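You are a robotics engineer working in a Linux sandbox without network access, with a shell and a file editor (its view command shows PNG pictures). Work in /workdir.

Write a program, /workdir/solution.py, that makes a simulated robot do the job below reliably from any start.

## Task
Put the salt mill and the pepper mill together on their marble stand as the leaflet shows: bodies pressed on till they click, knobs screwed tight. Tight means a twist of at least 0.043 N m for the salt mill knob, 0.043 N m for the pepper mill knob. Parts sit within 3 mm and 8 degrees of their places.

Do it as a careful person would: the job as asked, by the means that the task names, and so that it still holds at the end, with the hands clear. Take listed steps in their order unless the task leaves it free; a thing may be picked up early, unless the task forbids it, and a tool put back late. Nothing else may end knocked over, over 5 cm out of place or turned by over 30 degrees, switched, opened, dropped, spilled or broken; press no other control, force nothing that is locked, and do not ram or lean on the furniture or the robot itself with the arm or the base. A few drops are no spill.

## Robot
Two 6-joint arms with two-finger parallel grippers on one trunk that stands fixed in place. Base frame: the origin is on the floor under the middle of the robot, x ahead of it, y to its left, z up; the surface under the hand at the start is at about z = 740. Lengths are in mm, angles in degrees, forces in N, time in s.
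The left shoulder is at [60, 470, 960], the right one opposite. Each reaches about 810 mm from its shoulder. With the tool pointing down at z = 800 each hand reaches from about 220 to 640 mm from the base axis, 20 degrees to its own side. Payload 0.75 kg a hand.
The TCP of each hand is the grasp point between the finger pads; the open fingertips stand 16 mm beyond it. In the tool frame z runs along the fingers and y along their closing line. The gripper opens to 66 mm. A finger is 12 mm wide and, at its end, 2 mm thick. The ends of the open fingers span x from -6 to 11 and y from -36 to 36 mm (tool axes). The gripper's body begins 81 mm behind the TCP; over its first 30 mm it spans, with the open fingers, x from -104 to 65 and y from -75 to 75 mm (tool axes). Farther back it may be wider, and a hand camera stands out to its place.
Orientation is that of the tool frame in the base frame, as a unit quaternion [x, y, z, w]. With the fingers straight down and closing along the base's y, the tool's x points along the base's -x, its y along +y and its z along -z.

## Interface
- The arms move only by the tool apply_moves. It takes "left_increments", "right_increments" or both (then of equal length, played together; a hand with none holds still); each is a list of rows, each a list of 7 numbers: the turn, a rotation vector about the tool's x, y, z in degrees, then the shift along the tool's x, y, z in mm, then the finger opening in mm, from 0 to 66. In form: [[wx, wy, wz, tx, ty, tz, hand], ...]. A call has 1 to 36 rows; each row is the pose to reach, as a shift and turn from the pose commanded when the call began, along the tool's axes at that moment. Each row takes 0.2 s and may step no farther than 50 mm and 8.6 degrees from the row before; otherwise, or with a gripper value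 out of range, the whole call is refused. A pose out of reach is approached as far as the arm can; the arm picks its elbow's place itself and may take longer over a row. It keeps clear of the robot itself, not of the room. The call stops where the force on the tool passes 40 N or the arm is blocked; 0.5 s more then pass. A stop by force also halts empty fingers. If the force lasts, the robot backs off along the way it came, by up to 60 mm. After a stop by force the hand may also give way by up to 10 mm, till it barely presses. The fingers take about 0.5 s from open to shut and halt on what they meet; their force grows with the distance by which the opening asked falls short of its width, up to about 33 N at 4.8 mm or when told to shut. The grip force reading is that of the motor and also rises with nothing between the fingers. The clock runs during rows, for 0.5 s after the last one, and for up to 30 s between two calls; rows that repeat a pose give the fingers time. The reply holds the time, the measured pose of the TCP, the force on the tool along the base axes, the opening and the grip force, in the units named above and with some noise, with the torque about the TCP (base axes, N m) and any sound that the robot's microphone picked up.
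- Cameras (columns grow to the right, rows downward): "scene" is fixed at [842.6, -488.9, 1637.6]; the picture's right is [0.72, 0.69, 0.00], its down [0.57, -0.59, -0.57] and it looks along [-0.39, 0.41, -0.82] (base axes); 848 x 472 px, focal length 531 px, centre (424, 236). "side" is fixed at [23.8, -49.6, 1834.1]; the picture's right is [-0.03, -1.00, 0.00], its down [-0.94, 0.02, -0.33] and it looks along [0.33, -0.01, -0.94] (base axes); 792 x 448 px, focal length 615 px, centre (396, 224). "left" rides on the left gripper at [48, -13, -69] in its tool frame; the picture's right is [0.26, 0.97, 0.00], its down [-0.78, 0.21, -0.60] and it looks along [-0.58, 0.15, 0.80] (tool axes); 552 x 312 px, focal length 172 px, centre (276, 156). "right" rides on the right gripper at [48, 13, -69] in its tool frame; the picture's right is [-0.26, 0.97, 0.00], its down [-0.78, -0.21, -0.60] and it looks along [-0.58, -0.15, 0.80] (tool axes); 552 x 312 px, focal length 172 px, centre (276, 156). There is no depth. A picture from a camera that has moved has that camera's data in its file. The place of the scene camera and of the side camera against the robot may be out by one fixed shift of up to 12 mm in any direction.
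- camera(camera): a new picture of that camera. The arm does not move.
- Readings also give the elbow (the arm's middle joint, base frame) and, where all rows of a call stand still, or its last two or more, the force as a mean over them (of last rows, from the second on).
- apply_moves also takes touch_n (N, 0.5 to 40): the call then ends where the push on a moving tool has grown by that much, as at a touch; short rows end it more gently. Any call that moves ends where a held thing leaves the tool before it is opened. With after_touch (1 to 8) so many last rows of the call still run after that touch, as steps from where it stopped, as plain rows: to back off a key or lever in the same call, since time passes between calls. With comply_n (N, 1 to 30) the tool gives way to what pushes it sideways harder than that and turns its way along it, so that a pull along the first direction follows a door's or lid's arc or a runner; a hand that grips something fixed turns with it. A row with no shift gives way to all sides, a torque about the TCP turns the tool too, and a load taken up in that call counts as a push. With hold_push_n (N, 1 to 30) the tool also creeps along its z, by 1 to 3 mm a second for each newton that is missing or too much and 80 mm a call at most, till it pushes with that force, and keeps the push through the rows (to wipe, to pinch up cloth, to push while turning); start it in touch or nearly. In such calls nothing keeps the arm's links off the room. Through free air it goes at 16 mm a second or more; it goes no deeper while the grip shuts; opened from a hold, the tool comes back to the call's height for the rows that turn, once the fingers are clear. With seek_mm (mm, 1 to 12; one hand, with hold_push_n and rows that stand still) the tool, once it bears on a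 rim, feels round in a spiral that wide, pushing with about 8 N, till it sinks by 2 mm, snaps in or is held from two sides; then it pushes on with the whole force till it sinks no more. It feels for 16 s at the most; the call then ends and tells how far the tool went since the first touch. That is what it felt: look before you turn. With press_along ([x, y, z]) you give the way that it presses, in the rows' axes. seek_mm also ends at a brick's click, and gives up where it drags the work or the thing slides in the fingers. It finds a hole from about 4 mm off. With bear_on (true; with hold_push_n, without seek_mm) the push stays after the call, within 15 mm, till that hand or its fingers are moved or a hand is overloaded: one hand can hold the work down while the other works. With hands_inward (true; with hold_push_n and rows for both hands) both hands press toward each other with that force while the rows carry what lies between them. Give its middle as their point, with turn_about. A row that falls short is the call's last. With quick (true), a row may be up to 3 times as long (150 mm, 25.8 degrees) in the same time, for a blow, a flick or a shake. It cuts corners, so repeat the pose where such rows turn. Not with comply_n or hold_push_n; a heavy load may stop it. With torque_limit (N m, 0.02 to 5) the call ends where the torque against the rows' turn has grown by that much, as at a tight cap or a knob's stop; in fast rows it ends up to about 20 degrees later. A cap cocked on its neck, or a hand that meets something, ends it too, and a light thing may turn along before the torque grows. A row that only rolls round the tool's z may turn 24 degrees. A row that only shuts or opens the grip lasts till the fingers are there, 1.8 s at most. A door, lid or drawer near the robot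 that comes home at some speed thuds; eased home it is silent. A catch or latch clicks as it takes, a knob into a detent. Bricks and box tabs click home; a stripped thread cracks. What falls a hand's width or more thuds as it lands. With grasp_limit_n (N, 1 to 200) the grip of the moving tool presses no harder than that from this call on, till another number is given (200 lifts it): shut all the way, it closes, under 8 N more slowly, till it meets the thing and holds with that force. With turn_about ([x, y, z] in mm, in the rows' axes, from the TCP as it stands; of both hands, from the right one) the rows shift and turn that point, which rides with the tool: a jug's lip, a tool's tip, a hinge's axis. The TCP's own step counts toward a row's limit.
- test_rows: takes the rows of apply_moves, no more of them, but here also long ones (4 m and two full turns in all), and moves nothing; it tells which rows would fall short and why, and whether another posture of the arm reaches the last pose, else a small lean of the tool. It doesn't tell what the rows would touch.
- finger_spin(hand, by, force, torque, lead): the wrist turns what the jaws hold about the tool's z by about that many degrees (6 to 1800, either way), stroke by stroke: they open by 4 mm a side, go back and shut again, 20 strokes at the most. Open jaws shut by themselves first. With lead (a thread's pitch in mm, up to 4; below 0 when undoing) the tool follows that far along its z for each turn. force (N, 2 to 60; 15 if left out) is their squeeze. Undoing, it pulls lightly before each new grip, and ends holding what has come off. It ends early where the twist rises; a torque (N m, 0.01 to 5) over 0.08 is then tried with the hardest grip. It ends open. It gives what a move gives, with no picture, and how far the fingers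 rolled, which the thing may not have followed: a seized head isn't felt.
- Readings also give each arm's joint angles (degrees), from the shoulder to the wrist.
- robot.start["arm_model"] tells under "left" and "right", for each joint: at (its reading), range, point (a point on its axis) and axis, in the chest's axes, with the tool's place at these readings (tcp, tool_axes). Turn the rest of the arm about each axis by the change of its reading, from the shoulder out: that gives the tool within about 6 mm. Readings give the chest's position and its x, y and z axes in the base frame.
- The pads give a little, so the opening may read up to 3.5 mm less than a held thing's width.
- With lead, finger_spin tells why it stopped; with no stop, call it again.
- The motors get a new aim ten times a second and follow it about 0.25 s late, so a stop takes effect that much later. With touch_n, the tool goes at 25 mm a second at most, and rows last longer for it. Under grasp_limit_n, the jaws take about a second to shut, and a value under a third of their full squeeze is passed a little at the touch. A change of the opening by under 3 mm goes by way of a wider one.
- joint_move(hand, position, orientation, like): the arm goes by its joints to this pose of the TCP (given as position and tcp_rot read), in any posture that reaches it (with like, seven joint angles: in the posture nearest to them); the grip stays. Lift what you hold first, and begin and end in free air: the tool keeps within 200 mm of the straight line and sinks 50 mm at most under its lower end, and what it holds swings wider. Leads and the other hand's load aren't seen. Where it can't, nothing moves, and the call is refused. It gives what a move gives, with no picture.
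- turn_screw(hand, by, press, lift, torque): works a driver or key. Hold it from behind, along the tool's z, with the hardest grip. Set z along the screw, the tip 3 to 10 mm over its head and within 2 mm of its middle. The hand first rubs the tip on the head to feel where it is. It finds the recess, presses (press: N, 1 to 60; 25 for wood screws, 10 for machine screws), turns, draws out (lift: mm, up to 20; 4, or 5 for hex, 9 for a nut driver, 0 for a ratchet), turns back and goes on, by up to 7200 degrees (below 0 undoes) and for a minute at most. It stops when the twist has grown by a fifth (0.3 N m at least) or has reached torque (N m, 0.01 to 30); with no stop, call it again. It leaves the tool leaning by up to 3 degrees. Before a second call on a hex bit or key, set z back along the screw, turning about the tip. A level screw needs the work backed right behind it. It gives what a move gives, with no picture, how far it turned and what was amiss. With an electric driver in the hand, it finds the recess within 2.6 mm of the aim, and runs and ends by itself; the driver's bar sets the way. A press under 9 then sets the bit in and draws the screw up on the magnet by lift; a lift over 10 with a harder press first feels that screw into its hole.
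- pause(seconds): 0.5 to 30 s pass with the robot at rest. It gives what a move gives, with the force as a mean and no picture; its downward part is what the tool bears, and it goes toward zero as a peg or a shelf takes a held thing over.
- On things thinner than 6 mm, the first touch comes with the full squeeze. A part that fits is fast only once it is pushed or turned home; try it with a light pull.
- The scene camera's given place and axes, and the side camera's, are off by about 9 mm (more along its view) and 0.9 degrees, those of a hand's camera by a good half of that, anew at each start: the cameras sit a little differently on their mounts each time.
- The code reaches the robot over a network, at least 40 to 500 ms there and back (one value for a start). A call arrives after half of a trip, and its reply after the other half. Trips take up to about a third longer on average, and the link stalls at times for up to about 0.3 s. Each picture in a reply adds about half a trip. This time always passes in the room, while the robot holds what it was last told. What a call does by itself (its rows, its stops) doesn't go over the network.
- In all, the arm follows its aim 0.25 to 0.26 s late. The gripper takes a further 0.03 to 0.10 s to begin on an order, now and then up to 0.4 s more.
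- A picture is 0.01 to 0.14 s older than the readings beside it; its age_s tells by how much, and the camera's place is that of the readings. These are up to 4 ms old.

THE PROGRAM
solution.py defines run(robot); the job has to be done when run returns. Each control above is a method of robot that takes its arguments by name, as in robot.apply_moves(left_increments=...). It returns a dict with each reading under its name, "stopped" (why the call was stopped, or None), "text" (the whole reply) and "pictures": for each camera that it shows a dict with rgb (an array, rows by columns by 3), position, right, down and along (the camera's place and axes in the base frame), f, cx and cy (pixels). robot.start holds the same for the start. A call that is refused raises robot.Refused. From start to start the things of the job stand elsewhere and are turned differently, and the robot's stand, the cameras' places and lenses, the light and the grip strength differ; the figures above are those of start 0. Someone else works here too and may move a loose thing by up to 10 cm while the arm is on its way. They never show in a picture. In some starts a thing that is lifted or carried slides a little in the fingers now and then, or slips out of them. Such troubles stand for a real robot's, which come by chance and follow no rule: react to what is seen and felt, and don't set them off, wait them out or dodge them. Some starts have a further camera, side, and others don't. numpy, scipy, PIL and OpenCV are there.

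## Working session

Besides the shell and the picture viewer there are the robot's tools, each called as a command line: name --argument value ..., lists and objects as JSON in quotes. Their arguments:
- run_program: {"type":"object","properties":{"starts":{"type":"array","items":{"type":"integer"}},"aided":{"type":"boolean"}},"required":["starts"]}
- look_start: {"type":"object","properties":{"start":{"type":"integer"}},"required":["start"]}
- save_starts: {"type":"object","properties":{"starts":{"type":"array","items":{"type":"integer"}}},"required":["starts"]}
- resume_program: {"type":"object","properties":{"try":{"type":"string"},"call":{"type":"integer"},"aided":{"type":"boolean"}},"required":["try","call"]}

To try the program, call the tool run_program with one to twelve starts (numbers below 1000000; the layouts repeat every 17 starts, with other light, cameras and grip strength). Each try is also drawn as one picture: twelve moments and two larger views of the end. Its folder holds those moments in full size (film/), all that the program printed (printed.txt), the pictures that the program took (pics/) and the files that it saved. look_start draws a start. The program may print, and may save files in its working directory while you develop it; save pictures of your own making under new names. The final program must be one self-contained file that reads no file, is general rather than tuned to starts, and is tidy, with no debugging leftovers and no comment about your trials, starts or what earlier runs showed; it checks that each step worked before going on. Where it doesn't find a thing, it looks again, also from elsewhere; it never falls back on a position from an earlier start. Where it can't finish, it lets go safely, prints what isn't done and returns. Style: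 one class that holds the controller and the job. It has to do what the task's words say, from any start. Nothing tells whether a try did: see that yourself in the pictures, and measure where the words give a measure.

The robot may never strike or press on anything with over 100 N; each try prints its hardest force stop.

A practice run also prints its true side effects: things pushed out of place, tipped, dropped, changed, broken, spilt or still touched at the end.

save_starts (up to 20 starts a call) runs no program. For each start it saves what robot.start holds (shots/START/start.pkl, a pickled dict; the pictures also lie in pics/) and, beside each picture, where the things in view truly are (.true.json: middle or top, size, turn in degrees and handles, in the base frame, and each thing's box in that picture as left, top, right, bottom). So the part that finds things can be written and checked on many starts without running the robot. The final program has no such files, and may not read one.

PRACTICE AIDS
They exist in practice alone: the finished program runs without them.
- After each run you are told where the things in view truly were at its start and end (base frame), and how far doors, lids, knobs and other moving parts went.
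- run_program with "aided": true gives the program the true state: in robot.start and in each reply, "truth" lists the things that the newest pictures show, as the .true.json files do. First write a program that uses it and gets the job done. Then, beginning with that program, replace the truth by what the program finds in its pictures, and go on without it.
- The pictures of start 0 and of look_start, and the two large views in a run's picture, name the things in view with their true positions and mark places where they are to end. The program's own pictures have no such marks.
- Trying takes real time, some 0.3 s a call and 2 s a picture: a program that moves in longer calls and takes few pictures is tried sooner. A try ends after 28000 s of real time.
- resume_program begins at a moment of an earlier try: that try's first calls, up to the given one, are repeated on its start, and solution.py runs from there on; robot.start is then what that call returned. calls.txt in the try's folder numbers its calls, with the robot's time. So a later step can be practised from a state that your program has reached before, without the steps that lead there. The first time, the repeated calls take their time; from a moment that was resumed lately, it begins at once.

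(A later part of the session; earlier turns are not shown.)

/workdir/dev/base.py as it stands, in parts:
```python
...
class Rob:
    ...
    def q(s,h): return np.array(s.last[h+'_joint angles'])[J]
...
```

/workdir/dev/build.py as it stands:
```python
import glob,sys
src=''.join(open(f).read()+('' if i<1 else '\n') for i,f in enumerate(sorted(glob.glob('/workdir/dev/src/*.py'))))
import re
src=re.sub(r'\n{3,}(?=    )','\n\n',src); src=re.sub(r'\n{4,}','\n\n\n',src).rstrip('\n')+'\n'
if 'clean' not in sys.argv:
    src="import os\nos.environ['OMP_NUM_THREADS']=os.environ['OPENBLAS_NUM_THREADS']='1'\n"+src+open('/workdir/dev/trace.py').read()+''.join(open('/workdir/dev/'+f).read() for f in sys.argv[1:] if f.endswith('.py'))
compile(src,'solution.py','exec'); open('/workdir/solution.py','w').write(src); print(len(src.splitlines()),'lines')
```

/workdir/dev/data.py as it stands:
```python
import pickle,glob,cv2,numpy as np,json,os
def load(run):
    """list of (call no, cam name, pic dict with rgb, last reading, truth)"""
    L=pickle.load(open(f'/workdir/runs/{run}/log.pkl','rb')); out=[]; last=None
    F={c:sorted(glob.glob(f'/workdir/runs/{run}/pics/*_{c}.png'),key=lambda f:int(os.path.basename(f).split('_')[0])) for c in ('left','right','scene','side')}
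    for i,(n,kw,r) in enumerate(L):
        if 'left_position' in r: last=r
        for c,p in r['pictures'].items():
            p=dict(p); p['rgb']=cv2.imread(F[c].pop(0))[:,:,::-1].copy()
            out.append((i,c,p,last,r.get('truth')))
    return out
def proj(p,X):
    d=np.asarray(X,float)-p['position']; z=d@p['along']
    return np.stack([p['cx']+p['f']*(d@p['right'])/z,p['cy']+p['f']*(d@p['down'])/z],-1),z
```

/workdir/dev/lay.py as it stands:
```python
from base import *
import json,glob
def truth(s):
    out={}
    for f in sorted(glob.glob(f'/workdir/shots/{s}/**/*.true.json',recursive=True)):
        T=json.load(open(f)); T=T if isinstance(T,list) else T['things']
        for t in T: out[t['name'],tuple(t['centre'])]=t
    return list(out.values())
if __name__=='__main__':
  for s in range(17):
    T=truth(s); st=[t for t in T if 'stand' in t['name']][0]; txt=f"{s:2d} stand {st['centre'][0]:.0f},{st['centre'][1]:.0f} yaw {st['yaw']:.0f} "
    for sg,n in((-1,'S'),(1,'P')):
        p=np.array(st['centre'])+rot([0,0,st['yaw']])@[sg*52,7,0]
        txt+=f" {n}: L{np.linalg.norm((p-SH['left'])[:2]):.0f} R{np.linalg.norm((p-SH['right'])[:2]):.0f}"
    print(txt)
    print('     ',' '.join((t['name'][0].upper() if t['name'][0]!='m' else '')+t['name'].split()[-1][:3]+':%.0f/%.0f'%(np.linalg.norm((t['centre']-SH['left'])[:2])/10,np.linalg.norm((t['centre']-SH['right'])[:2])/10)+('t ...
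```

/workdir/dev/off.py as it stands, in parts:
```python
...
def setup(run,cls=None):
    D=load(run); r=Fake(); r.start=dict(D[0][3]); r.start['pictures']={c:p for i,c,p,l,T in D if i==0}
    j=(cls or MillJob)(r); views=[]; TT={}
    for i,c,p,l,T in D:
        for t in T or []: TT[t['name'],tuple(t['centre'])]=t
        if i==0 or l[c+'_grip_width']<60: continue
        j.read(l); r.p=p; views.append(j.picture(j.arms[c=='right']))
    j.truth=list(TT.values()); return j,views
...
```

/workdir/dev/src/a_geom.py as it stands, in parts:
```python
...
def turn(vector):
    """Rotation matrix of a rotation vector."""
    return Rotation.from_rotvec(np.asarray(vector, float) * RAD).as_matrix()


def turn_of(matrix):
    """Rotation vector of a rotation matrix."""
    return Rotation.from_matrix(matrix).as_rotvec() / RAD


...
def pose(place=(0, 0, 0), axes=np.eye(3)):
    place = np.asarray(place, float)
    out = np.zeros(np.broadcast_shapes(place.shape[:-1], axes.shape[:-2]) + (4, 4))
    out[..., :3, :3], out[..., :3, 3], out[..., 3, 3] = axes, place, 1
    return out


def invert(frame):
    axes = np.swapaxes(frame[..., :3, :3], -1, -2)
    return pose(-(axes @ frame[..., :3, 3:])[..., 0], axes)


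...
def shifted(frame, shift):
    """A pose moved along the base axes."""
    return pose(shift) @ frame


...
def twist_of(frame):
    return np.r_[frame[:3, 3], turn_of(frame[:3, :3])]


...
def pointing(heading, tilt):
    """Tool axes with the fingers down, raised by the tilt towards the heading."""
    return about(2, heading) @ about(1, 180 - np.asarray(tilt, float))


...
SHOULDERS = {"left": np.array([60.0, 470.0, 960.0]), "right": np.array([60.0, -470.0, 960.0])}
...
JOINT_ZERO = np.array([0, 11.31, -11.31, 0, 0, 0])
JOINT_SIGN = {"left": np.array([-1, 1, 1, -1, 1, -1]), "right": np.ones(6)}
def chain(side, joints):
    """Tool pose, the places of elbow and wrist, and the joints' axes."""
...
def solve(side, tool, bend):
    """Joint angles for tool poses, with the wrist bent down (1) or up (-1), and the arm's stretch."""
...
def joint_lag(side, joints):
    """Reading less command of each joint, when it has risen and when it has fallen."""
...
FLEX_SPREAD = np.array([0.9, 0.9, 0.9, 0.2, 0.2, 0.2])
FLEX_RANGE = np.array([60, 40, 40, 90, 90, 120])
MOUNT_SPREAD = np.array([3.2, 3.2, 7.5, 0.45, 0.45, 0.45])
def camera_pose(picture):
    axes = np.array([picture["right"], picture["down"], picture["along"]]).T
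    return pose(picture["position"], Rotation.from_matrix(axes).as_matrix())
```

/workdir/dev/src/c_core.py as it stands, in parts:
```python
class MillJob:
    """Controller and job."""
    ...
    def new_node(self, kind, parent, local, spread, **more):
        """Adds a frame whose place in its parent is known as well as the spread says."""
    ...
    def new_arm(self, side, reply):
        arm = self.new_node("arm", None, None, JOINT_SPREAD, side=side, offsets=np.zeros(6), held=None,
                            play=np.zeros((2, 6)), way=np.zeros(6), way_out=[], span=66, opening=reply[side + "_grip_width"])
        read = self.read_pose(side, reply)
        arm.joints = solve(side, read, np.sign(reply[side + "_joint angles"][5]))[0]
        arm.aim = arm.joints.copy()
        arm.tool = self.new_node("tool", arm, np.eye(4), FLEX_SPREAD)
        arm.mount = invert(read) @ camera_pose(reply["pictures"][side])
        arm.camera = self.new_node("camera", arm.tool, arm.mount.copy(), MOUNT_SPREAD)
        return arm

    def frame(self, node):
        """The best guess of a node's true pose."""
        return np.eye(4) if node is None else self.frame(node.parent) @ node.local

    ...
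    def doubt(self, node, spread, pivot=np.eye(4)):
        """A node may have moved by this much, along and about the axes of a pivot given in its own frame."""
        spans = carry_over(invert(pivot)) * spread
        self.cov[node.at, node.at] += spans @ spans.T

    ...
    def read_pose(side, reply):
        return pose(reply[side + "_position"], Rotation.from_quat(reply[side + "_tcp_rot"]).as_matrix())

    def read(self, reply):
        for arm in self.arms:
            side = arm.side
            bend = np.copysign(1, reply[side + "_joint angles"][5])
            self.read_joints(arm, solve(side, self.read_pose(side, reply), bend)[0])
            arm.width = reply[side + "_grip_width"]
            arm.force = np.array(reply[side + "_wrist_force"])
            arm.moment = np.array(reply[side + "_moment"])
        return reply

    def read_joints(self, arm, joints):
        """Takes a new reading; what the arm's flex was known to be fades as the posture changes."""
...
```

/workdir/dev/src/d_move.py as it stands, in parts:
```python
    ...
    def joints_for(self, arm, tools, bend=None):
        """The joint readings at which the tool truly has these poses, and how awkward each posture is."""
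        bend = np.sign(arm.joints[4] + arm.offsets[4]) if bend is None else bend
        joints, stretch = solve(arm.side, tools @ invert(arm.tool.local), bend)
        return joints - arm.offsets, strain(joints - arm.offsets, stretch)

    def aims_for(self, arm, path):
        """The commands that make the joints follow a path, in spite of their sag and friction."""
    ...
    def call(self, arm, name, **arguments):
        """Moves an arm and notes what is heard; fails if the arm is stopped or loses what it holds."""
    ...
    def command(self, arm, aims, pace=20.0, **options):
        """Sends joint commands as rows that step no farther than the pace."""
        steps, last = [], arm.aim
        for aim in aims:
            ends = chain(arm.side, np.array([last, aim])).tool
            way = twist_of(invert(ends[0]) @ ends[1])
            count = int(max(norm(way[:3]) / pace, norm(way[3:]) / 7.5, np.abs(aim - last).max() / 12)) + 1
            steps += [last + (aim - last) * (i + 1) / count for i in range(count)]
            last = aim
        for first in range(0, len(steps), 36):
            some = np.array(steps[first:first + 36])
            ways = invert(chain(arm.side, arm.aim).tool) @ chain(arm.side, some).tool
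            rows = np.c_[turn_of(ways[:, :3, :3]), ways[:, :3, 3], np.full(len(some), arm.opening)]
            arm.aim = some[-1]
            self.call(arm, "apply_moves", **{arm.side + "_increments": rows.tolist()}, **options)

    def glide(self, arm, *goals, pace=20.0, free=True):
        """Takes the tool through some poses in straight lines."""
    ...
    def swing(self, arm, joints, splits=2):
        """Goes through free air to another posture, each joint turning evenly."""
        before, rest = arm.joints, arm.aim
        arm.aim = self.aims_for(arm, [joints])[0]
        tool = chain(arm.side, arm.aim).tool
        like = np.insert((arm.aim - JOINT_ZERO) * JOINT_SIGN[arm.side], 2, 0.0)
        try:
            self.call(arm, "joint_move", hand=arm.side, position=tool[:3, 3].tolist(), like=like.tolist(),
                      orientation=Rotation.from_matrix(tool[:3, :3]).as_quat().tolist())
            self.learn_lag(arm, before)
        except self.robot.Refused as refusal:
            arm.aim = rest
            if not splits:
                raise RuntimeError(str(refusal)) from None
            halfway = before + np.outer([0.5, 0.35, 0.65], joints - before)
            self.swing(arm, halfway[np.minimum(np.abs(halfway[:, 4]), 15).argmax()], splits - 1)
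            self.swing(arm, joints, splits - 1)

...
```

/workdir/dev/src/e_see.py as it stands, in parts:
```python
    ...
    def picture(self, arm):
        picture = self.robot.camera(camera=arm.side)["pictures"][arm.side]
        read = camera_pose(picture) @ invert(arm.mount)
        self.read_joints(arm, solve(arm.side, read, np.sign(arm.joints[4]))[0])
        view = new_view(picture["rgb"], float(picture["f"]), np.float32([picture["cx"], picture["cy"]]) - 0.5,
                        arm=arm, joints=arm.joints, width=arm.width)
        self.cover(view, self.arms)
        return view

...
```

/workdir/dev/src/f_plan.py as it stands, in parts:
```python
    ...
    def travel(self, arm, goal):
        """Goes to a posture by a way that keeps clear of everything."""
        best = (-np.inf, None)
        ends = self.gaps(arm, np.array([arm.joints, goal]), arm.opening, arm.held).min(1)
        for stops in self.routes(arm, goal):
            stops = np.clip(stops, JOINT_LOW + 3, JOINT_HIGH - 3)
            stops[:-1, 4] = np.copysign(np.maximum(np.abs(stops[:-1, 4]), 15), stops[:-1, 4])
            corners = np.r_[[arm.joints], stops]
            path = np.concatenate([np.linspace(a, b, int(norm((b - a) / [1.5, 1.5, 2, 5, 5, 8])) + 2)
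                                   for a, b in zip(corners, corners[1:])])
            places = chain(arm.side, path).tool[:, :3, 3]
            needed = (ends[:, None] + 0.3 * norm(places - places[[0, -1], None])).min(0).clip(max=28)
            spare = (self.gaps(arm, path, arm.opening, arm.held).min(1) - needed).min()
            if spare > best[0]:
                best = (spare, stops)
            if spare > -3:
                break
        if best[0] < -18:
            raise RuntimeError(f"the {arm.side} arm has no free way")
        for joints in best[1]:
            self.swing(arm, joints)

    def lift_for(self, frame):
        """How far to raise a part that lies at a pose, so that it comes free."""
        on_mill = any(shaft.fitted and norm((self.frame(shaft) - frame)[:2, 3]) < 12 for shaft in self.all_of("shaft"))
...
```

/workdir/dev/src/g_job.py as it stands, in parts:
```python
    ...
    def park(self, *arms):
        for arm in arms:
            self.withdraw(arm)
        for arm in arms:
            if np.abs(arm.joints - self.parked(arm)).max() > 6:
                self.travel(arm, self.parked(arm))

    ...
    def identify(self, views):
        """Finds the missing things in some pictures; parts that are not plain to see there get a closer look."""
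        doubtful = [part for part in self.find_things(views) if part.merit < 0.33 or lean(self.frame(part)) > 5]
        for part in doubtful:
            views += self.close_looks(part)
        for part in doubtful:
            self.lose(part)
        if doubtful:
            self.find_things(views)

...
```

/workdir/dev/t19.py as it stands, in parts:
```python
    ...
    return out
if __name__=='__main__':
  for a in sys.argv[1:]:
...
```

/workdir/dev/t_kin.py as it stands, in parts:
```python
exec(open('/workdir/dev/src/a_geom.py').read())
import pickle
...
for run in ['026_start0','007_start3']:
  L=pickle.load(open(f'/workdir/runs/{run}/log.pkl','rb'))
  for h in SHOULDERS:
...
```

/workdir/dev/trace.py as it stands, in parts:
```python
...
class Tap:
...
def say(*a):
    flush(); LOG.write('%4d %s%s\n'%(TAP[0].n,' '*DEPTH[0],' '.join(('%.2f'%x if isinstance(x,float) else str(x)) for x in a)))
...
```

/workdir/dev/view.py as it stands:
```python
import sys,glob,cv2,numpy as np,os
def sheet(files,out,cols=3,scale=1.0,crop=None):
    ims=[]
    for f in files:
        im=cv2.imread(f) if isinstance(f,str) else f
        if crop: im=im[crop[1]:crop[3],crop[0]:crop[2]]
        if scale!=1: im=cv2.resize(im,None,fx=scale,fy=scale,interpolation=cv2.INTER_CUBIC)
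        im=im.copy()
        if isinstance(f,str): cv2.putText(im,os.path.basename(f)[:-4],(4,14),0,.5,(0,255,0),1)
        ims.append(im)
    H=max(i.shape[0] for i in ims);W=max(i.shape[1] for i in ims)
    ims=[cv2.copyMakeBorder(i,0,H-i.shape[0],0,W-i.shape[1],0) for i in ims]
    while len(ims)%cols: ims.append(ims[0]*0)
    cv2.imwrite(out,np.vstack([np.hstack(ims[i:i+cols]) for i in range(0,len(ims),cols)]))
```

```bash
cd /workdir/dev; cat > jl.py <<'E'
from off import *
def replay(run):
    L=pickle.load(open(f'/workdir/runs/{run}/log.pkl','rb')); out=[]; cmd={}; q={}
    def rd(r,s): return solve(s,MillJob.read_pose(s,r),np.copysign(1,r[s+'_joint angles'][5]))[0]
    for s in SHOULDERS: cmd[s]=MillJob.read_pose(s,L[0][2]); q[s]=rd(L[0][2],s)
    aim=dict(q)
    for n,(name,kw,r) in enumerate(L):
        if name=='joint_move': s=kw['hand']; cmd[s]=pose(kw['position'],Rotation.from_quat(kw['orientation']).as_matrix()); rows=0
        elif name=='apply_moves':
            s='left' if 'left_increments' in kw else 'right'; w=np.array(kw[s+'_increments'][-1]); cmd[s]=cmd[s]@pose(w[3:6],turn(w[:3])); rows=len(kw[s+'_increments'])
        else: continue
        if r['stopped']: cmd[s]=MillJob.read_pose(s,r)
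        new=rd(r,s); a=solve(s,cmd[s],np.sign(new[4]))[0]
        out.append(Record(n=n,side=s,name=name,rows=rows,aim0=aim[s],aim=a,q0=q[s],q=new,t=r['time_s'],F=np.array(r[s+'_wrist_force']),w=r[s+'_grip_width']))
        aim[s]=a
        for u in SHOULDERS: q[u]=rd(r,u)
    return out
if __name__=='__main__':
    lo,hi=map(int,sys.argv[2:4])
    for m in replay(sys.argv[1]):
        if lo<=m.n<=hi: print(m.n,m.side[0],m.rows,'dA',m.aim-m.aim0,'dq',m.q-m.q0,'lag',m.q-m.aim,*( ['q',m.q.round(0),joint_lag(m.side,m.q)[:,1:3].ravel()] if m.rows==0 else []))
E
python jl.py 030_start0 121 160; python jl.py 030_start0 243 262
```

```text
121 l 1 dA [-0.03 -0.47 -0.41  0.08  0.27 -0.01] dq [ 0.02 -0.02  0.03 -0.02 -0.03 -0.08] lag [-0.    1.13  0.22  0.17 -0.01 -0.09]
122 l 7 dA [-0.07 -8.08 -0.79  0.89  7.58 -3.06] dq [-0.04 -7.39 -0.43  0.8   7.46 -3.1 ] lag [ 0.03  1.82  0.59  0.08 -0.13 -0.14]
124 l 0 dA [  0.   -11.65   0.    -0.    -0.     0.  ] dq [ -0.01 -11.83  -0.24   0.07   0.19   0.06] lag [ 0.02  1.64  0.34  0.15  0.06 -0.07] q [-22.  32.  85. -20.  80. 149.] [ 0.19 -0.08  1.4   0.8 ]
125 l 0 dA [ -31.04   21.59  -37.01    0.44  -46.77 -116.19] dq [ -31.07   20.5   -36.63    0.08  -46.22 -115.77] lag [-0.01  0.55  0.72 -0.2   0.61  0.34] q [-53.  52.  48. -20.  34.  34.] [ 0.34 -0.08  2.15  1.12]
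126 l 0 dA [ 0.12 12.19  1.43  0.08  0.61 -0.26] dq [ 0.03 11.99  1.13 -0.   -0.21 -0.23] lag [-0.1   0.35  0.42 -0.29 -0.21  0.37] q [-53.  64.  49. -20.  34.  33.] [ 0.34 -0.08  2.15  1.02]
127 r 0 dA [  48.     53.24   18.63    3.34 -131.18   -1.16] dq [  47.8    52.8    18.01    3.22 -130.26   -1.05] lag [-0.23 -0.05 -0.27 -0.12  0.98  0.08] q [ 47.  35. 128.   5. -44.  -4.] [ 0.13 -0.08  1.12  0.49]
130 l 1 dA [ 0.    0.93 -0.   -2.11 -2.53  1.96] dq [-0.03  0.89  0.04 -1.57 -2.03  1.2 ] lag [-0.13  0.51  0.49  0.52  0.56 -0.57]
133 l 2 dA [ 0.    1.01  0.   -0.77 -0.94  0.83] dq [ 0.01  0.88 -0.03 -0.7  -0.82  0.66] lag [-0.12  0.38  0.46  0.58  0.69 -0.75]
134 l 2 dA [-0.    0.83  0.    1.04 -0.09  0.  ] dq [ 0.    0.72 -0.02  0.42 -0.78  0.35] lag [-0.12  0.27  0.44 -0.03  0.01 -0.4 ]
137 l 1 dA [ 0.    0.    0.97 -1.43  0.   -0.4 ] dq [ 0.1   0.03  0.82 -1.14 -0.44  0.33] lag [-0.02  0.3   0.28  0.26 -0.43  0.33]
140 l 1 dA [ 0.    0.    0.   -1.06 -0.83  2.1 ] dq [-0.   -0.03  0.43 -0.74 -0.76  1.14] lag [-0.02  0.26  0.71  0.58 -0.36 -0.63]
143 l 1 dA [ 0.36  0.    0.   -1.64  0.    2.03] dq [ 0.18  0.05 -0.02 -1.75  0.29  2.26] lag [-0.2   0.31  0.68  0.47 -0.07 -0.4 ]
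146 l 1 dA [ 0.17  0.    0.    0.   -0.45  1.07] dq [ 0.19  0.01  0.1  -0.46 -0.21  1.36] lag [-0.18  0.32  0.79  0.01  0.17 -0.11]
149 l 1 dA [ 0.18 -0.    0.   -1.46 -0.    0.98] dq [ 0.12  0.03 -0.03 -1.11 -0.15  1.05] lag [-0.25  0.35  0.76  0.36  0.02 -0.03]
152 l 1 dA [-0.    0.    0.    0.21  0.01  0.02] dq [ 0.11  0.08 -0.03 -0.39 -0.39  0.3 ] lag [-0.14  0.43  0.73 -0.24 -0.38  0.25]
155 l 1 dA [ 0.    0.    0.   -0.03 -0.1   0.15] dq [-0.05  0.06  0.09  0.17 -0.06 -0.15] lag [-0.19  0.48  0.83 -0.04 -0.33 -0.05]
156 l 1 dA [ 0.    0.16  0.    0.63  0.43 -0.59] dq [ 0.03  0.12 -0.33  0.31  0.72 -0.03] lag [-0.16  0.45  0.5  -0.36 -0.04  0.52]
157 l 1 dA [-0.    0.39 -0.   -0.11  0.    0.44] dq [-0.02  0.17 -0.14 -0.11  0.03  0.32] lag [-0.18  0.22  0.36 -0.35 -0.01  0.39]
160 l 1 dA [-0.04 -1.48  0.54 -0.95 -0.08  1.  ] dq [-0.   -0.01 -0.01  0.    0.06  0.08] lag [-0.14  1.69 -0.18  0.6   0.12 -0.53]
243 l 7 dA [ 0.14 -5.49 -3.56  1.8   6.95 -5.1 ] dq [ 0.15 -4.29 -3.75  1.78  7.09 -5.14] lag [-0.08  2.43  0.34  0.25  0.23 -0.05]
245 l 0 dA [-19.91  -5.15  -4.93  13.24 -18.47 -41.99] dq [-20.04  -5.27  -4.73  13.08 -17.92 -41.98] lag [-0.21  2.31  0.54  0.09  0.78 -0.05] q [-35.  45.  53. -21.  57.  55.] [ 0.31 -0.08  1.97  1.06]
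246 l 0 dA [-19.68  14.05  -4.4   12.6  -18.5  -42.07] dq [-19.79  12.04  -3.71  11.96 -19.15 -41.09] lag [-0.32  0.3   1.24 -0.55  0.13  0.92] q [-55.  57.  49.  -9.  38.  14.] [ 0.34 -0.08  2.14  1.07]
247 r 0 dA [  46.92   50.9    19.04    4.24 -130.07   -2.18] dq [  46.41   50.49   18.55    3.92 -129.33   -1.99] lag [-0.35  0.12 -0.23 -0.39  0.73  0.32] q [ 47.  32. 129.   5. -43.  -4.] [ 0.13 -0.08  1.12  0.52]
250 l 1 dA [ 0.17  0.78  0.   -0.   -0.94  0.03] dq [ 0.02  0.8  -0.1   0.38 -0.36 -0.38] lag [-0.17  0.56  0.74  0.1   0.68  0.11]
253 l 2 dA [-0.11  0.94  0.    0.   -0.44 -0.36] dq [-0.03  0.65 -0.09  0.24 -1.28 -0.37] lag [-0.09  0.27  0.65  0.35 -0.17  0.1 ]
254 l 2 dA [-0.2   0.97  0.    0.    0.6  -0.55] dq [-0.1   1.35 -0.08 -0.09  0.88 -0.76] lag [ 0.01  0.64  0.58  0.26  0.11 -0.11]
257 l 1 dA [-0.05  0.    0.27  0.    0.   -0.  ] dq [-0.04 -0.01  0.08 -0.06 -0.11 -0.16] lag [ 0.02  0.63  0.39  0.19  0.   -0.27]
260 l 1 dA [ 0.   -0.    0.11 -0.   -0.    0.  ] dq [ 0.   -0.01  0.13  0.02 -0.14 -0.1 ] lag [ 0.02  0.62  0.41  0.21 -0.14 -0.37]
```

```bash
cd /workdir/dev; cat > t25.py <<'E'
from jl import *
L=pickle.load(open(f'/workdir/runs/{sys.argv[1]}/log.pkl','rb'))
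mount={s:invert(MillJob.read_pose(s,L[0][2]))@camera_pose(L[0][2]['pictures'][s]) for s in SHOULDERS}
M={m.n:m for m in replay(sys.argv[1])}; last={}
for n,(name,kw,r) in enumerate(L):
    if n in M: last[M[n].side]=M[n]
    if int(sys.argv[2])<=n<=int(sys.argv[3]):
        if name=='camera' and kw['camera'] in last:
            s=kw['camera']; m=last[s]; T=camera_pose(r['pictures'][s])@invert(mount[s]); q=solve(s,T,np.sign(m.q[4]))[0]
            print(n,s[0],'pic  lag',q-m.aim,'tcp moved',(T-chain(s,m.q).tool)[:3,3],r['pictures'][s].get('age_s'))
        elif n in M:
            m=M[n]; print(n,m.side[0],'move lag',m.q-m.aim,'dA',m.aim-m.aim0,'read',(np.delete(np.array(r[m.side+'_joint angles']),2)*JOINT_SIGN[m.side]+JOINT_ZERO-m.q),r['time_s'])
E
python t25.py 030_start0 245 262;  python t25.py 030_start0 190 212 | grep -v "l pic"; sed -n 1,200p exp.py | grep -n "def " 
```

```text
245 l move lag [-0.21  2.31  0.54  0.09  0.78 -0.05] dA [-19.91  -5.15  -4.93  13.24 -18.47 -41.99] read [ 0.01  0.11 -0.22 -0.01  0.12  0.04] 273.0
246 l move lag [-0.32  0.3   1.24 -0.55  0.13  0.92] dA [-19.68  14.05  -4.4   12.6  -18.5  -42.07] read [-0.    0.07 -0.11  0.12  0.07 -0.16] 274.3
247 r move lag [-0.35  0.12 -0.23 -0.39  0.73  0.32] dA [  46.92   50.9    19.04    4.24 -130.07   -2.18] read [ 0.15  0.02 -0.08  0.37  0.11 -0.29] 278.6
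248 l pic  lag [ 0.03  0.21  1.61 -0.6  -0.38  0.89] tcp moved [ 3.41  2.27 -0.56] 0.096
249 r pic  lag [-0.08  0.02 -0.1   0.36  0.64 -0.21] tcp moved [-0.59 -0.3   0.29] 0.088
250 l move lag [-0.17  0.56  0.74  0.1   0.68  0.11] dA [ 0.17  0.78  0.   -0.   -0.94  0.03] read [-0.02  0.13 -0.12  0.07  0.06  0.02] 279.9
251 l pic  lag [-0.15  0.34  1.3  -0.09  0.25  0.42] tcp moved [-0.51  0.65 -0.42] 0.1
252 r pic  lag [-0.08  0.04 -0.06  0.35  0.63 -0.21] tcp moved [-0.79 -0.48  0.03] 0.091
253 l move lag [-0.09  0.27  0.65  0.35 -0.17  0.1 ] dA [-0.11  0.94  0.    0.   -0.44 -0.36] read [ 0.02  0.08 -0.13 -0.17  0.04  0.19] 281.4
254 l move lag [ 0.01  0.64  0.58  0.26  0.11 -0.11] dA [-0.2   0.97  0.    0.    0.6  -0.55] read [-0.08  0.03  0.05  0.22 -0.04 -0.15] 282.4
255 l pic  lag [ 0.01  0.37  1.24  0.15 -0.34  0.05] tcp moved [-0.78  0.92 -0.53] 0.113
256 r pic  lag [-0.08  0.08 -0.06  0.34  0.67 -0.22] tcp moved [-0.9  -0.55 -0.38] 0.115
257 l move lag [ 0.02  0.63  0.39  0.19  0.   -0.27] dA [-0.05  0.    0.27  0.    0.   -0.  ] read [-0.04  0.04 -0.13 -0.02  0.07  0.01] 283.6
258 l pic  lag [ 0.05  0.41  0.92 -0.09 -0.31  0.04] tcp moved [-0.7   0.83 -0.46] 0.117
259 r pic  lag [-0.06  0.1  -0.03  0.35  0.65 -0.22] tcp moved [-1.1  -0.64 -0.61] 0.098
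260 l move lag [ 0.02  0.62  0.41  0.21 -0.14 -0.37] dA [ 0.   -0.    0.11 -0.   -0.    0.  ] read [-0.04  0.06 -0.16 -0.03  0.22  0.11] 284.9
261 l pic  lag [ 0.06  0.4   0.88 -0.15 -0.33  0.09] tcp moved [-0.83  0.83 -0.32] 0.11
262 r pic  lag [-0.05  0.1  -0.    0.36  0.64 -0.22] tcp moved [-1.31 -0.73 -0.75] 0.111
190 r move lag [ 0.04  0.29  0.74 -0.   -0.08  0.23] dA [ 0.    1.28  0.   -0.19 -0.7   1.5 ] read [-0.04  0.04 -0.1  -0.08  0.05 -0.07] 230.3
191 r pic  lag [-0.08  0.08  1.09 -0.06 -0.24  0.12] tcp moved [ 0.28 -1.59  0.34] 0.118
193 r move lag [-0.07  0.41  0.54  0.66  0.42 -0.83] dA [-0.2   1.09 -0.    0.   -0.71  0.81] read [ 0.08  0.03 -0.01 -0.15 -0.04  0.09] 231.7
194 r move lag [ 0.    0.34  0.51  0.22  0.37 -0.03] dA [-0.    0.73 -0.    0.2  -0.21 -0.48] read [ 0.01  0.08  0.03  0.09 -0.09 -0.23] 232.5
195 r pic  lag [-0.17  0.2   0.91  0.3   0.01 -0.29] tcp moved [ 0.44 -1.65 -0.5 ] 0.118
197 r move lag [-0.07  0.4   0.44  0.32  0.68 -0.2 ] dA [ 0.    0.    0.    0.03 -0.58 -0.93] read [ 0.09  0.02 -0.01 -0.23 -0.11  0.17] 233.7
198 r pic  lag [-0.18  0.18  0.92  0.16  0.29 -0.16] tcp moved [ 0.21 -1.42  0.05] 0.098
200 r move lag [-0.04  0.39  0.51  0.02  0.52  0.28] dA [-0.   -0.   -0.    0.12  0.   -0.33] read [ 0.05  0.03 -0.07 -0.06 -0.05  0.03] 234.8
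201 r pic  lag [-0.18  0.2   0.9   0.04  0.23  0.17] tcp moved [ 0.26 -1.46  0.04] 0.112
203 r move lag [-0.04  0.43  0.42  0.04  0.1   0.27] dA [0.   0.   0.   0.01 0.3  0.  ] read [ 0.05  0.08  0.01 -0.09 -0.13  0.04] 236.0
204 r pic  lag [-0.17  0.18  0.94  0.   -0.3   0.22] tcp moved [ 0.16 -1.53  0.13] 0.092
206 r move lag [-0.03  0.45  0.57  0.03  0.01  0.33] dA [ 0.    0.   -0.   -0.04 -0.06  0.  ] read [ 0.04  0.07 -0.13 -0.04  0.02 -0.03] 237.2
207 r pic  lag [-0.15  0.32  0.83  0.01 -0.23  0.24] tcp moved [ 0.43 -1.1   0.03] 0.092
209 r move lag [-0.03  0.47  0.54  0.12 -0.05 -0.17] dA [ 0.    0.    0.   -0.1   0.06  0.52] read [ 0.04  0.04 -0.1  -0.04  0.02 -0.04] 238.4
210 r pic  lag [-0.15  0.35  0.83  0.12 -0.3  -0.28] tcp moved [ 0.41 -1.21 -0.07] 0.089
212 r move lag [-0.03  0.48  0.6   0.11 -0.15 -0.28] dA [ 0.    0.    0.   -0.    0.04  0.13] read [ 0.04  0.14 -0.16 -0.02  0.07 -0.06] 239.7
4:    def setup(s,run):
7:    def true(s,h):
10:    def toread(s,h,p,R):
12:    def sync(s,h): s.cmd[h]=[s.pos(h),s.ori(h)]
13:    def go(s,h,p,R,up=0,**kw):
18:    def jgo(s,h,p,R):
22:    def shift(s,h,d,w=(0,0,0),**kw):
25:    def swing(s,h,e,P,dz=0,**kw):
29:    def fine(s,h,off,xy,tol=.5,n=6):
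35:    def lower(s,h,off,xy,z,tol=.5,step=10):
44:    def show(s,h,tag,*names):
50:    def grab(s,h,g,**kw): return s.rows(h,[tuple(s.cmd[h])],grip=g,**kw)
51:    def pick(s,h,c,ztcp,R,op=66,high=1010,**kw):
57:    def up(s,h,z):
62:    def offset(s,h,name,H):
64:    def push(s,h,n=8,rows=3,**kw):
67:    def jstep(s,h,P,e,dz,n=1,**kw):
75:    def sink(s,h,off,xy,z,name=None,step=2.5,stall=10,n=40):
84:    def level(s,h,R,P_off):
87:    def place(s,h,off,xy,z,R,tol=.6):
96:    def fetch(s,h,N,dz,TL,op=66,force=25,near=None,high=1010,az=None):
101:    def carry(s,h,N,H,xy,z,zsafe,az=None):
109:    def tip(s,h,N,H):
113:    def slide(s,h,off,xy,z,N,step=8,stall=14):
```

```bash
cd /workdir/dev; cat > t26.py <<'E'
from jl import *
L=pickle.load(open(f'/workdir/runs/{sys.argv[1]}/log.pkl','rb'))
M={m.n:m for m in replay(sys.argv[1])}
print(L[0][2]['pictures']['left']); print(L[130][2])
for s in SHOULDERS:
    rows=[]
    for n,(name,kw,r) in enumerate(L):
        if name=='camera' and kw['camera']==s:
            # a reading of the same static arm soon after
            k=next((k for k in range(n+1,len(L)) if k in M),None)
            if k and M[k].side!=s:
                mo=invert(MillJob.read_pose(s,L[k][2]))@camera_pose(r['pictures'][s]); rows.append((n,mo,MillJob.read_pose(s,L[k][2])))
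    m0=invert(MillJob.read_pose(s,L[0][2]))@camera_pose(L[0][2]['pictures'][s]); print(s,m0[:3,3])
    for n,mo,T in rows[::max(1,len(rows)//9)]: d=twist_of(mo@invert(m0)); print(n,d,'base',T[:3,:3]@d[:3],T[:3,2])
E
python t26.py 030_start0
```

```text
{'position': array([ 303.5,   21.1, 1062.1]), 'right': array([-0.25,  0.97,  0.02]), 'down': array([0.78, 0.19, 0.59]), 'along': array([ 0.57,  0.16, -0.8 ]), 'f': 172.5, 'cx': 276.0, 'cy': 156.0, 'age_s': 0.115}
{'stopped': None, 'time_s': 180.7, 'left_position': [427.4, -84.0, 804.8], 'left_tcp_rot': [0.562, 0.765, -0.185, 0.256], 'left_wrist_force': [-5.9, 7.4, 3.3], 'left_moment': [0.23, 0.1, -0.11], 'left_grip_width': 52.9, 'left_finger_force': 22.4, 'left_joint angles': [53.1, 53.9, 0.0, 60.5, 21.7, 32.3, -34.6], 'left_elbow': [226.9, 247.9, 1089.0], 'right_position': [366.7, -161.2, 827.6], 'right_tcp_rot': [-0.327, 0.797, 0.176, 0.477], 'right_wrist_force': [1.8, 1.5, 5.3], 'right_moment': [-0.15, 0.24, -0.07], 'right_grip_width': 66.1, 'right_finger_force': 0.1, 'right_joint angles': [47.0, 23.5, 0.0, 139.7, 5.6, -44.3, -4.0], 'right_elbow': [178.9, -343.0, 1210.9], "left joints allow a turn about the tool's z of": [140.0, -210.0], 'chest position': [-0.1, 0.0, 960.0], 'chest axes': [[1.0, 0.0, 0.0], [0.0, 1.0, 0.0], [0.0, 0.0, 1.0]], 'truth': [{'name': 'marble mill stand', 'centre': [482.0, -81.0, 751.0], 'size': [200.0, 100.0, 23.0], 'yaw': 13.0, 'tilt': 0, 'foot_top_z': [740.0, 763.0]}, {'name': 'salt mill foot', 'centre': [430.0, -87.0, 791.0], 'size': [54.0, 54.0, 18.0], 'yaw': -123.0, 'tilt': 1, 'foot_top_z': [781.0, 801.0]}, {'name': 'salt mill shaft', 'centre': [536.0, 223.0, 831.0], 'size': [23.0, 23.0, 155.0], 'yaw': -90.0, 'tilt': 0, 'foot_top_z': [754.0, 909.0]}, {'name': 'salt burr ring', 'centre': [330.0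, 41.0, 749.0], 'size': [34.0, 34.0, 18.0], 'yaw': 53.0, 'tilt': 0, 'foot_top_z': [740.0, 758.0]}, {'name': 'mill spring', 'centre': [417.0, 208.0, 763.0], 'size': [12.0, 12.0, 22.0], 'yaw': -153.0, 'tilt': 0, 'foot_top_z': [752.0, 774.0]}, {'name': 'mill bush', 'centre': [499.0, 65.0, 748.0], 'size': [38.0, 38.0, 16.0], 'yaw': -45.0, 'tilt': 0, 'foot_top_z': [740.0, 756.0]}, {'name': 'salt mill top', 'centre': [410.0, 405.0, 757.0], 'size': [52.0, 52.0, 34.0], 'yaw': -112.0, 'tilt': 0, 'foot_top_z': [740.0, 774.0]}, {'name': 'pepper mill foot', 'centre': [325.0, -133.0, 749.0], 'size': [54.0, 54.0, 18.0], 'yaw': -13.0, 'tilt': 0, 'foot_top_z': [740.0, 758.0]}, {'name': 'pepper mill shaft', 'centre': [536.0, -313.0, 831.0], 'size': [23.0, 23.0, 155.0], 'yaw': -90.0, 'tilt': 0, 'foot_top_z': [754.0, 909.0]}, {'name': 'pepper burr ring', 'centre': [357.0, -275.0, 761.0], 'size': [34.0, 34.0, 18.0], 'yaw': 36.0, 'tilt': 0, 'foot_top_z': [752.0, 770.0]}, {'name': 'mill spring', 'centre': [533.0, -465.0, 751.0], 'size': [12.0, 12.0, 22.0], 'yaw': -47.0, 'tilt': 0, 'foot_top_z': [740.0, 762.0]}, {'name': 'mill bush', 'centre': [451.0, -399.0, 760.0], 'size': [38.0, 38.0, 16.0], 'yaw': 152.0, 'tilt': 0, 'foot_top_z': [752.0, 768.0]}, {'name': 'pepper mill top', 'centre': [561.0, -228.0, 769.0], 'size': [52.0, 52.0, 34.0], 'yaw': -18.0, 'tilt': 0, 'foot_top_z': [752.0, 786.0]}, {'name': 'salt mill body', 'centre': [575.0, 394.0, 790.0], 'size': [54.0, 54.0, 100.0], 'yaw': -20.0, 'tilt': 0, 'foot_top_z': [740.0, 840.0]}, {'name': 'salt mill knob', 'centre': [474.0, 193.0, 762.0], 'size': [17.0, 17.0, 19.0], 'yaw': 158.0, 'tilt': 0, 'foot_top_z': [752.0, 771.0]}, {'name': 'pepper mill body', 'centre': [456.0, -493.0, 790.0], 'size': [54.0, 54.0, 100.0], 'yaw': -56.0, 'tilt': 0, 'foot_top_z':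 [740.0, 840.0]}], 'pictures': {}}
left [ 47.25 -12.17 -68.82]
189 [ 1.27 -0.55 -0.88  0.16  0.04 -0.  ] base [-0.93  1.2  -0.62] [ 0.24 -0.82 -0.52]
373 [ 1.39 -0.22 -0.69  0.14 -0.04  0.03] base [-0.6   1.19 -0.83] [ 0.24 -0.82 -0.52]
416 [ 1.19 -0.17 -0.72  0.18 -0.05  0.13] base [-0.53  1.12 -0.65] [ 0.24 -0.82 -0.52]
461 [ 1.08 -0.04 -0.75  0.12 -0.07  0.12] base [-0.39  1.13 -0.54] [ 0.24 -0.82 -0.52]
508 [ 1.35 -0.18 -0.87  0.15 -0.03  0.08] base [-0.6   1.33 -0.71] [ 0.24 -0.82 -0.52]
551 [ 1.24 -0.22 -0.82  0.17 -0.01  0.08] base [-0.61  1.22 -0.64] [ 0.24 -0.82 -0.52]
598 [ 1.36 -0.58 -0.51  0.05 -0.09  0.03] base [-0.89  0.92 -0.89] [ 0.24 -0.82 -0.52]
643 [ 1.37 -0.58 -0.5   0.18 -0.11  0.07] base [-0.9   0.92 -0.9 ] [ 0.24 -0.82 -0.52]
687 [ 1.28 -0.6  -0.55  0.18 -0.1   0.08] base [-0.91  0.92 -0.8 ] [ 0.24 -0.82 -0.52]
733 [ 1.37 -0.6  -0.5   0.18 -0.1   0.09] base [-0.91  0.91 -0.91] [ 0.24 -0.82 -0.52]
right [ 47.91  11.92 -69.58]
129 [-0.6  -0.07 -0.18  0.21 -0.07 -0.12] base [0.13 0.05 0.61] [ 0.64  0.59 -0.48]
142 [-0.34 -0.12 -0.57  0.06 -0.07 -0.08] base [-0.17 -0.3   0.57] [ 0.65  0.59 -0.49]
154 [-0.62  0.34 -0.42  0.25 -0.   -0.04] base [-0.31  0.21  0.73] [ 0.65  0.59 -0.48]
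223 [ 0.    1.69  0.11 -0.03  0.03  0.  ] base [ 0.65 -1.55 -0.18] [ 0.4   0.2  -0.89]
256 [-0.46 -0.2  -0.45  0.09  0.03 -0.03] base [-0.   -0.25  0.62] [ 0.65  0.59 -0.48]
268 [-0.41 -0.03 -0.4   0.08 -0.01 -0.09] base [-0.11 -0.11  0.56] [ 0.65  0.59 -0.48]
282 [-0.34  0.11 -0.52  0.1  -0.04 -0.12] base [-0.31 -0.11  0.54] [ 0.65  0.59 -0.47]
294 [-0.33  0.47 -0.59  0.19 -0.1  -0.06] base [-0.6   0.1   0.55] [ 0.65  0.59 -0.47]
309 [-0.5   0.09 -0.5   0.17 -0.04 -0.08] base [-0.22 -0.06  0.67] [ 0.65  0.59 -0.47]
321 [-0.58  0.16 -0.46  0.07 -0.04 -0.03] base [-0.22  0.05  0.72] [ 0.65  0.59 -0.48]
337 [-0.34  0.24 -0.56  0.07  0.   -0.03] base [-0.42 -0.03  0.56] [ 0.65  0.59 -0.48]
```

```bash
cd /workdir/dev; cat > t26.py <<'E'
from jl import *
for run in sys.argv[1:]:
  L=pickle.load(open(f'/workdir/runs/{run}/log.pkl','rb'))
  for s in SHOULDERS:
    rows=[]
    for n,(name,kw,r) in enumerate(L):
        if name=='camera' and kw['camera']==s and s+'_position' in L[n-1][2]:
            rows.append((n,MillJob.read_pose(s,L[n-1][2]),camera_pose(r['pictures'][s]),L[n-1][0]))
    rows.append((0,MillJob.read_pose(s,L[0][2]),camera_pose(L[0][2]['pictures'][s]),'start'))
    T=np.array([r[1] for r in rows]); C=np.array([r[2] for r in rows]); R=T[:,:3,:3]
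    A=np.concatenate([R,np.tile(np.eye(3),(len(R),1,1))],2).reshape(-1,6); b=(C-T)[:,:3,3].ravel()
    x=np.linalg.lstsq(A,b,rcond=None)[0]; e=(b-A@x).reshape(-1,3); x0=np.linalg.lstsq(A[:,:3],b,rcond=None)[0]
    M0=(invert(T)@C)[-1,:3,:3]; d=turn_of(C[:,:3,:3]@M0.T@R.swapaxes(1,2)).ravel(); y=np.linalg.lstsq(A,d,rcond=None)[0]
    jm=np.array([r[3]=='joint_move' for r in rows])
    print(run,s,len(rows),'m,c',x,'res',e[jm].std(0),e[~jm].std(0),'w/o c',(b-A[:,:3]@x0).std().round(2),'rot',y,(d-A@y).std().round(2))
E
python t26.py 030_start0 028_start18 029_start27
```

```text
030_start0 left 85 m,c [ 47.73 -12.67 -69.34   0.37   0.68  -0.71] res [0.34 0.34 0.25] [0.22 0.16 0.22] w/o c 0.46 rot [ 0.04 -0.02 -0.07  0.02 -0.03 -0.15] 0.07
030_start0 right 167 m,c [ 47.72  12.7  -69.54  -0.    -0.76   0.19] res [0.35 0.26 0.27] [0.17 0.17 0.23] w/o c 0.34 rot [ 0.06  0.01 -0.09  0.02 -0.05 -0.1 ] 0.06
028_start18 left 12 m,c [ 48.19 -12.32 -68.16   0.93   0.32   0.49] res [0.73 0.67 0.15] [0.3  0.2  0.24] w/o c 0.6 rot [-0.01  0.03 -0.04 -0.05 -0.07 -0.03] 0.1
028_start18 right 12 m,c [ 48.44  12.36 -68.05   1.33  -0.48   1.5 ] res [0.79 0.75 0.21] [0.26 0.08 0.15] w/o c 0.7 rot [ 0.14 -0.02 -0.05  0.16  0.01 -0.1 ] 0.11
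029_start27 left 12 m,c [ 47.81 -12.43 -68.57   0.66   0.     0.34] res [0.33 0.28 0.14] [0.08 0.15 0.  ] w/o c 0.31 rot [-0.06 -0.12  0.13 -0.02  0.08  0.14] 0.05
029_start27 right 12 m,c [ 47.86  12.74 -68.07   0.14  -0.4    1.47] res [0.46 0.32 0.15] [0.23 0.2  0.05] w/o c 0.35 rot [0.06 0.01 0.04 0.09 0.01 0.04] 0.05
```

```bash
cd /workdir/dev; python - <<'E'
p='src/e_see.py'; s=open(p).read()
s=s.replace('''        read = camera_pose(picture) @ invert(arm.mount)
        self.read_joints(arm, solve(arm.side, read, np.sign(arm.joints[4]))[0])
''','''        self.doubt(arm.tool, READING_SPREAD)
''')
open(p,'w').write(s)
p='src/a_geom.py'; s=open(p).read()
s=s.replace("FLEX_RANGE =","READING_SPREAD = np.array([0.15, 0.15, 0.15, 0.05, 0.05, 0.05])\nFLEX_RANGE =")
open(p,'w').write(s)
p='src/c_core.py'; s=open(p).read()
s=s.replace('''        arm.mount = invert(read) @ camera_pose(reply["pictures"][side])
        arm.camera = self.new_node("camera", arm.tool, arm.mount.copy(), MOUNT_SPREAD)''','''        arm.camera = self.new_node("camera", arm.tool, invert(read) @ camera_pose(reply["pictures"][side]), MOUNT_SPREAD)''')
open(p,'w').write(s)
p='src/f_plan.py'; s=open(p).read()
s=s.replace('''            self.swing(arm, joints)

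''','''            self.swing(arm, joints)
        self.call(arm, "pause", seconds=0.6)

''')
open(p,'w').write(s)
E
cat > x1.py <<'E'
def run(robot):
    TAP[0]=robot=Tap(robot); j=MillJob(robot); rnd=np.random.default_rng(1)
    try:
        j.park(*j.arms)
        for a,(x,y,h,t) in ((j.arms[0],(430,-60,-48,40)),(j.arms[1],(420,-100,20,25))):
            j.travel(a,j.joints_for(a,pose([x,y,1000],pointing(h,t)),1)[0])
            for mode in range(48):
                if mode%6==0: j.glide(a,pose([x,y,1000],pointing(h,t)))
                # single-joint and mixed steps with different row counts
                q=a.joints; T=j.frame(a.tool); d=np.r_[rnd.normal(0,1.2,2),-rnd.choice([0,2,5,10])]
                step=j.joints_for(a,shifted(T,d))[0]-q; rows=(1,3,6,12)[(mode//6)%4]
                aim=j.aims_for(a,[q+step])[0]; u=np.linspace(0,1,rows+1)[1:]; u=np.sin(u*np.pi/2)
                j.command(a,list(a.aim+np.outer(u,aim-a.aim)),20); e=j.frame(a.tool)[:3,3]-T[:3,3]-d
                j.call(a,'pause',seconds=1.0); e2=j.frame(a.tool)[:3,3]-T[:3,3]-d
                say(a.side,rows,d,e,e2)
            j.park(a)
    finally: pickle.dump(robot.log,open('log.pkl','wb'))
E
python build.py x1.py
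```

```text
2086 lines
```

run_program --starts '[0]'

```text
start 0: the program crashed; ended at 9 s after 7 calls; force stops 0; side effects: none; picture: runs/031_start0/film.png
truly, at the start (base frame, mm): marble mill stand middle [482.0, -81.0, 751.0], turned 13.0 degrees; salt mill foot middle [362.0, 270.0, 761.0], turned 146.0 degrees; salt mill shaft middle [536.0, 223.0, 831.0], turned -90.0 degrees; salt burr ring middle [330.0, 41.0, 749.0], turned 53.0 degrees; mill spring middle [417.0, 208.0, 763.0], turned -153.0 degrees; mill bush middle [499.0, 65.0, 748.0], turned -45.0 degrees; salt mill top middle [410.0, 405.0, 757.0], turned -112.0 degrees; pepper mill foot middle [325.0, -133.0, 749.0], turned -13.0 degrees; pepper mill shaft middle [536.0, -313.0, 831.0], turned -90.0 degrees; pepper burr ring middle [357.0, -275.0, 761.0], turned 36.0 degrees; mill spring middle [533.0, -465.0, 751.0], turned -47.0 degrees; mill bush middle [451.0, -399.0, 760.0], turned 152.0 degrees; pepper mill top middle [561.0, -228.0, 769.0], turned -18.0 degrees; salt mill body middle [575.0, 394.0, 790.0], turned -20.0 degrees; salt mill knob middle [474.0, 193.0, 762.0], turned 158.0 degrees; pepper mill body middle [456.0, -493.0, 790.0], turned -56.0 degrees
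truly, at the end (base frame, mm): marble mill stand middle [482.0, -81.0, 751.0], turned 13.0 degrees; salt mill foot middle [362.0, 270.0, 761.0], turned 146.0 degrees; salt mill shaft middle [536.0, 223.0, 831.0], turned -90.0 degrees; salt burr ring middle [330.0, 41.0, 749.0], turned 53.0 degrees; mill spring middle [417.0, 208.0, 763.0], turned -153.0 degrees; mill bush middle [499.0, 65.0, 748.0], turned -45.0 degrees; salt mill top middle [410.0, 405.0, 757.0], turned -112.0 degrees; pepper mill foot middle [325.0, -133.0, 749.0], turned -13.0 degrees; pepper mill shaft middle [536.0, -313.0, 831.0], turned -90.0 degrees; pepper burr ring middle [357.0, -275.0, 761.0], turned 36.0 degrees; mill spring middle [533.0, -465.0, 751.0], turned -47.0 degrees; mill bush middle [451.0, -399.0, 760.0], turned 152.0 degrees; pepper mill top middle [561.0, -228.0, 769.0], turned -18.0 degrees; salt mill body middle [575.0, 394.0, 790.0], turned -20.0 degrees; salt mill knob middle [474.0, 193.0, 762.0], turned 158.0 degrees; pepper mill body middle [456.0, -493.0, 790.0], turned -56.0 degrees
Traceback (most recent call last):
  File "solution.py", line 2077, in run
    if mode%6==0: j.glide(a,pose([x,y,1000],pointing(h,t)))
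                  ~~~~~~~^^^^^^^^^^^^^^^^^^^^^^^^^^^^^^^^^^
  File "solution.py", line 812, in glide
    self.command(arm, self.aims_for(arm, path[1:]), pace)
    ~~~~~~~~~~~~^^^^^^^^^^^^^^^^^^^^^^^^^^^^^^^^^^^^^^^^^
  File "solution.py", line 798, in command
    self.call(arm, "apply_moves", **{arm.side + "_increments": rows.tolist()}, **options)
    ~~~~~~~~~^^^^^^^^^^^^^^^^^^^^^^^^^^^^^^^^^^^^^^^^^^^^^^^^^^^^^^^^^^^^^^^^^^^^^^^^^^^^
  File "solution.py", line 772, in call
    reply = self.read(getattr(self.robot, name)(**arguments))
                      ~~~~~~~~~~~~~~~~~~~~~~~~~^^^^^^^^^^^^^
  File "solution.py", line 1985, in f
    try: r=getattr(s.r,name)(**kw)
           ~~~~~~~~~~~~~~~~~^^^^^^
Refused: 66.1 is not a number from 0 to 66
```

```bash
cd /workdir/dev; sed -i 's/opening=reply\[side + "_grip_width"\])/opening=66.0)/' src/c_core.py; python build.py x1.py
```

```text
2086 lines
```

run_program --starts '[0]' --aided true

```text
start 0: the program ran to its end; ended at 355 s after 220 calls; force stops 0; side effects: none; picture: runs/032_start0/film.png
truly, at the start (base frame, mm): marble mill stand middle [482.0, -81.0, 751.0], turned 13.0 degrees; salt mill foot middle [362.0, 270.0, 761.0], turned 146.0 degrees; salt mill shaft middle [536.0, 223.0, 831.0], turned -90.0 degrees; salt burr ring middle [330.0, 41.0, 749.0], turned 53.0 degrees; mill spring middle [417.0, 208.0, 763.0], turned -153.0 degrees; mill bush middle [499.0, 65.0, 748.0], turned -45.0 degrees; salt mill top middle [410.0, 405.0, 757.0], turned -112.0 degrees; pepper mill foot middle [325.0, -133.0, 749.0], turned -13.0 degrees; pepper mill shaft middle [536.0, -313.0, 831.0], turned -90.0 degrees; pepper burr ring middle [357.0, -275.0, 761.0], turned 36.0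 degrees; mill spring middle [533.0, -465.0, 751.0], turned -47.0 degrees; mill bush middle [451.0, -399.0, 760.0], turned 152.0 degrees; pepper mill top middle [561.0, -228.0, 769.0], turned -18.0 degrees; salt mill body middle [575.0, 394.0, 790.0], turned -20.0 degrees; salt mill knob middle [474.0, 193.0, 762.0], turned 158.0 degrees; pepper mill body middle [456.0, -493.0, 790.0], turned -56.0 degrees
truly, at the end (base frame, mm): marble mill stand middle [482.0, -81.0, 751.0], turned 13.0 degrees; salt mill foot middle [362.0, 270.0, 761.0], turned 146.0 degrees; salt mill shaft middle [536.0, 223.0, 831.0], turned -90.0 degrees; salt burr ring middle [330.0, 41.0, 749.0], turned 53.0 degrees; mill spring middle [417.0, 208.0, 763.0], turned -153.0 degrees; mill bush middle [499.0, 65.0, 748.0], turned -45.0 degrees; salt mill top middle [410.0, 405.0, 757.0], turned -112.0 degrees; pepper mill foot middle [325.0, -133.0, 749.0], turned -13.0 degrees; pepper mill shaft middle [536.0, -313.0, 831.0], turned -90.0 degrees; pepper burr ring middle [357.0, -275.0, 761.0], turned 36.0 degrees; mill spring middle [533.0, -465.0, 751.0], turned -47.0 degrees; mill bush middle [451.0, -399.0, 760.0], turned 152.0 degrees; pepper mill top middle [561.0, -228.0, 769.0], turned -18.0 degrees; salt mill body middle [575.0, 394.0, 790.0], turned -20.0 degrees; salt mill knob middle [474.0, 193.0, 762.0], turned 158.0 degrees; pepper mill body middle [456.0, -493.0, 790.0], turned -56.0 degrees
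```

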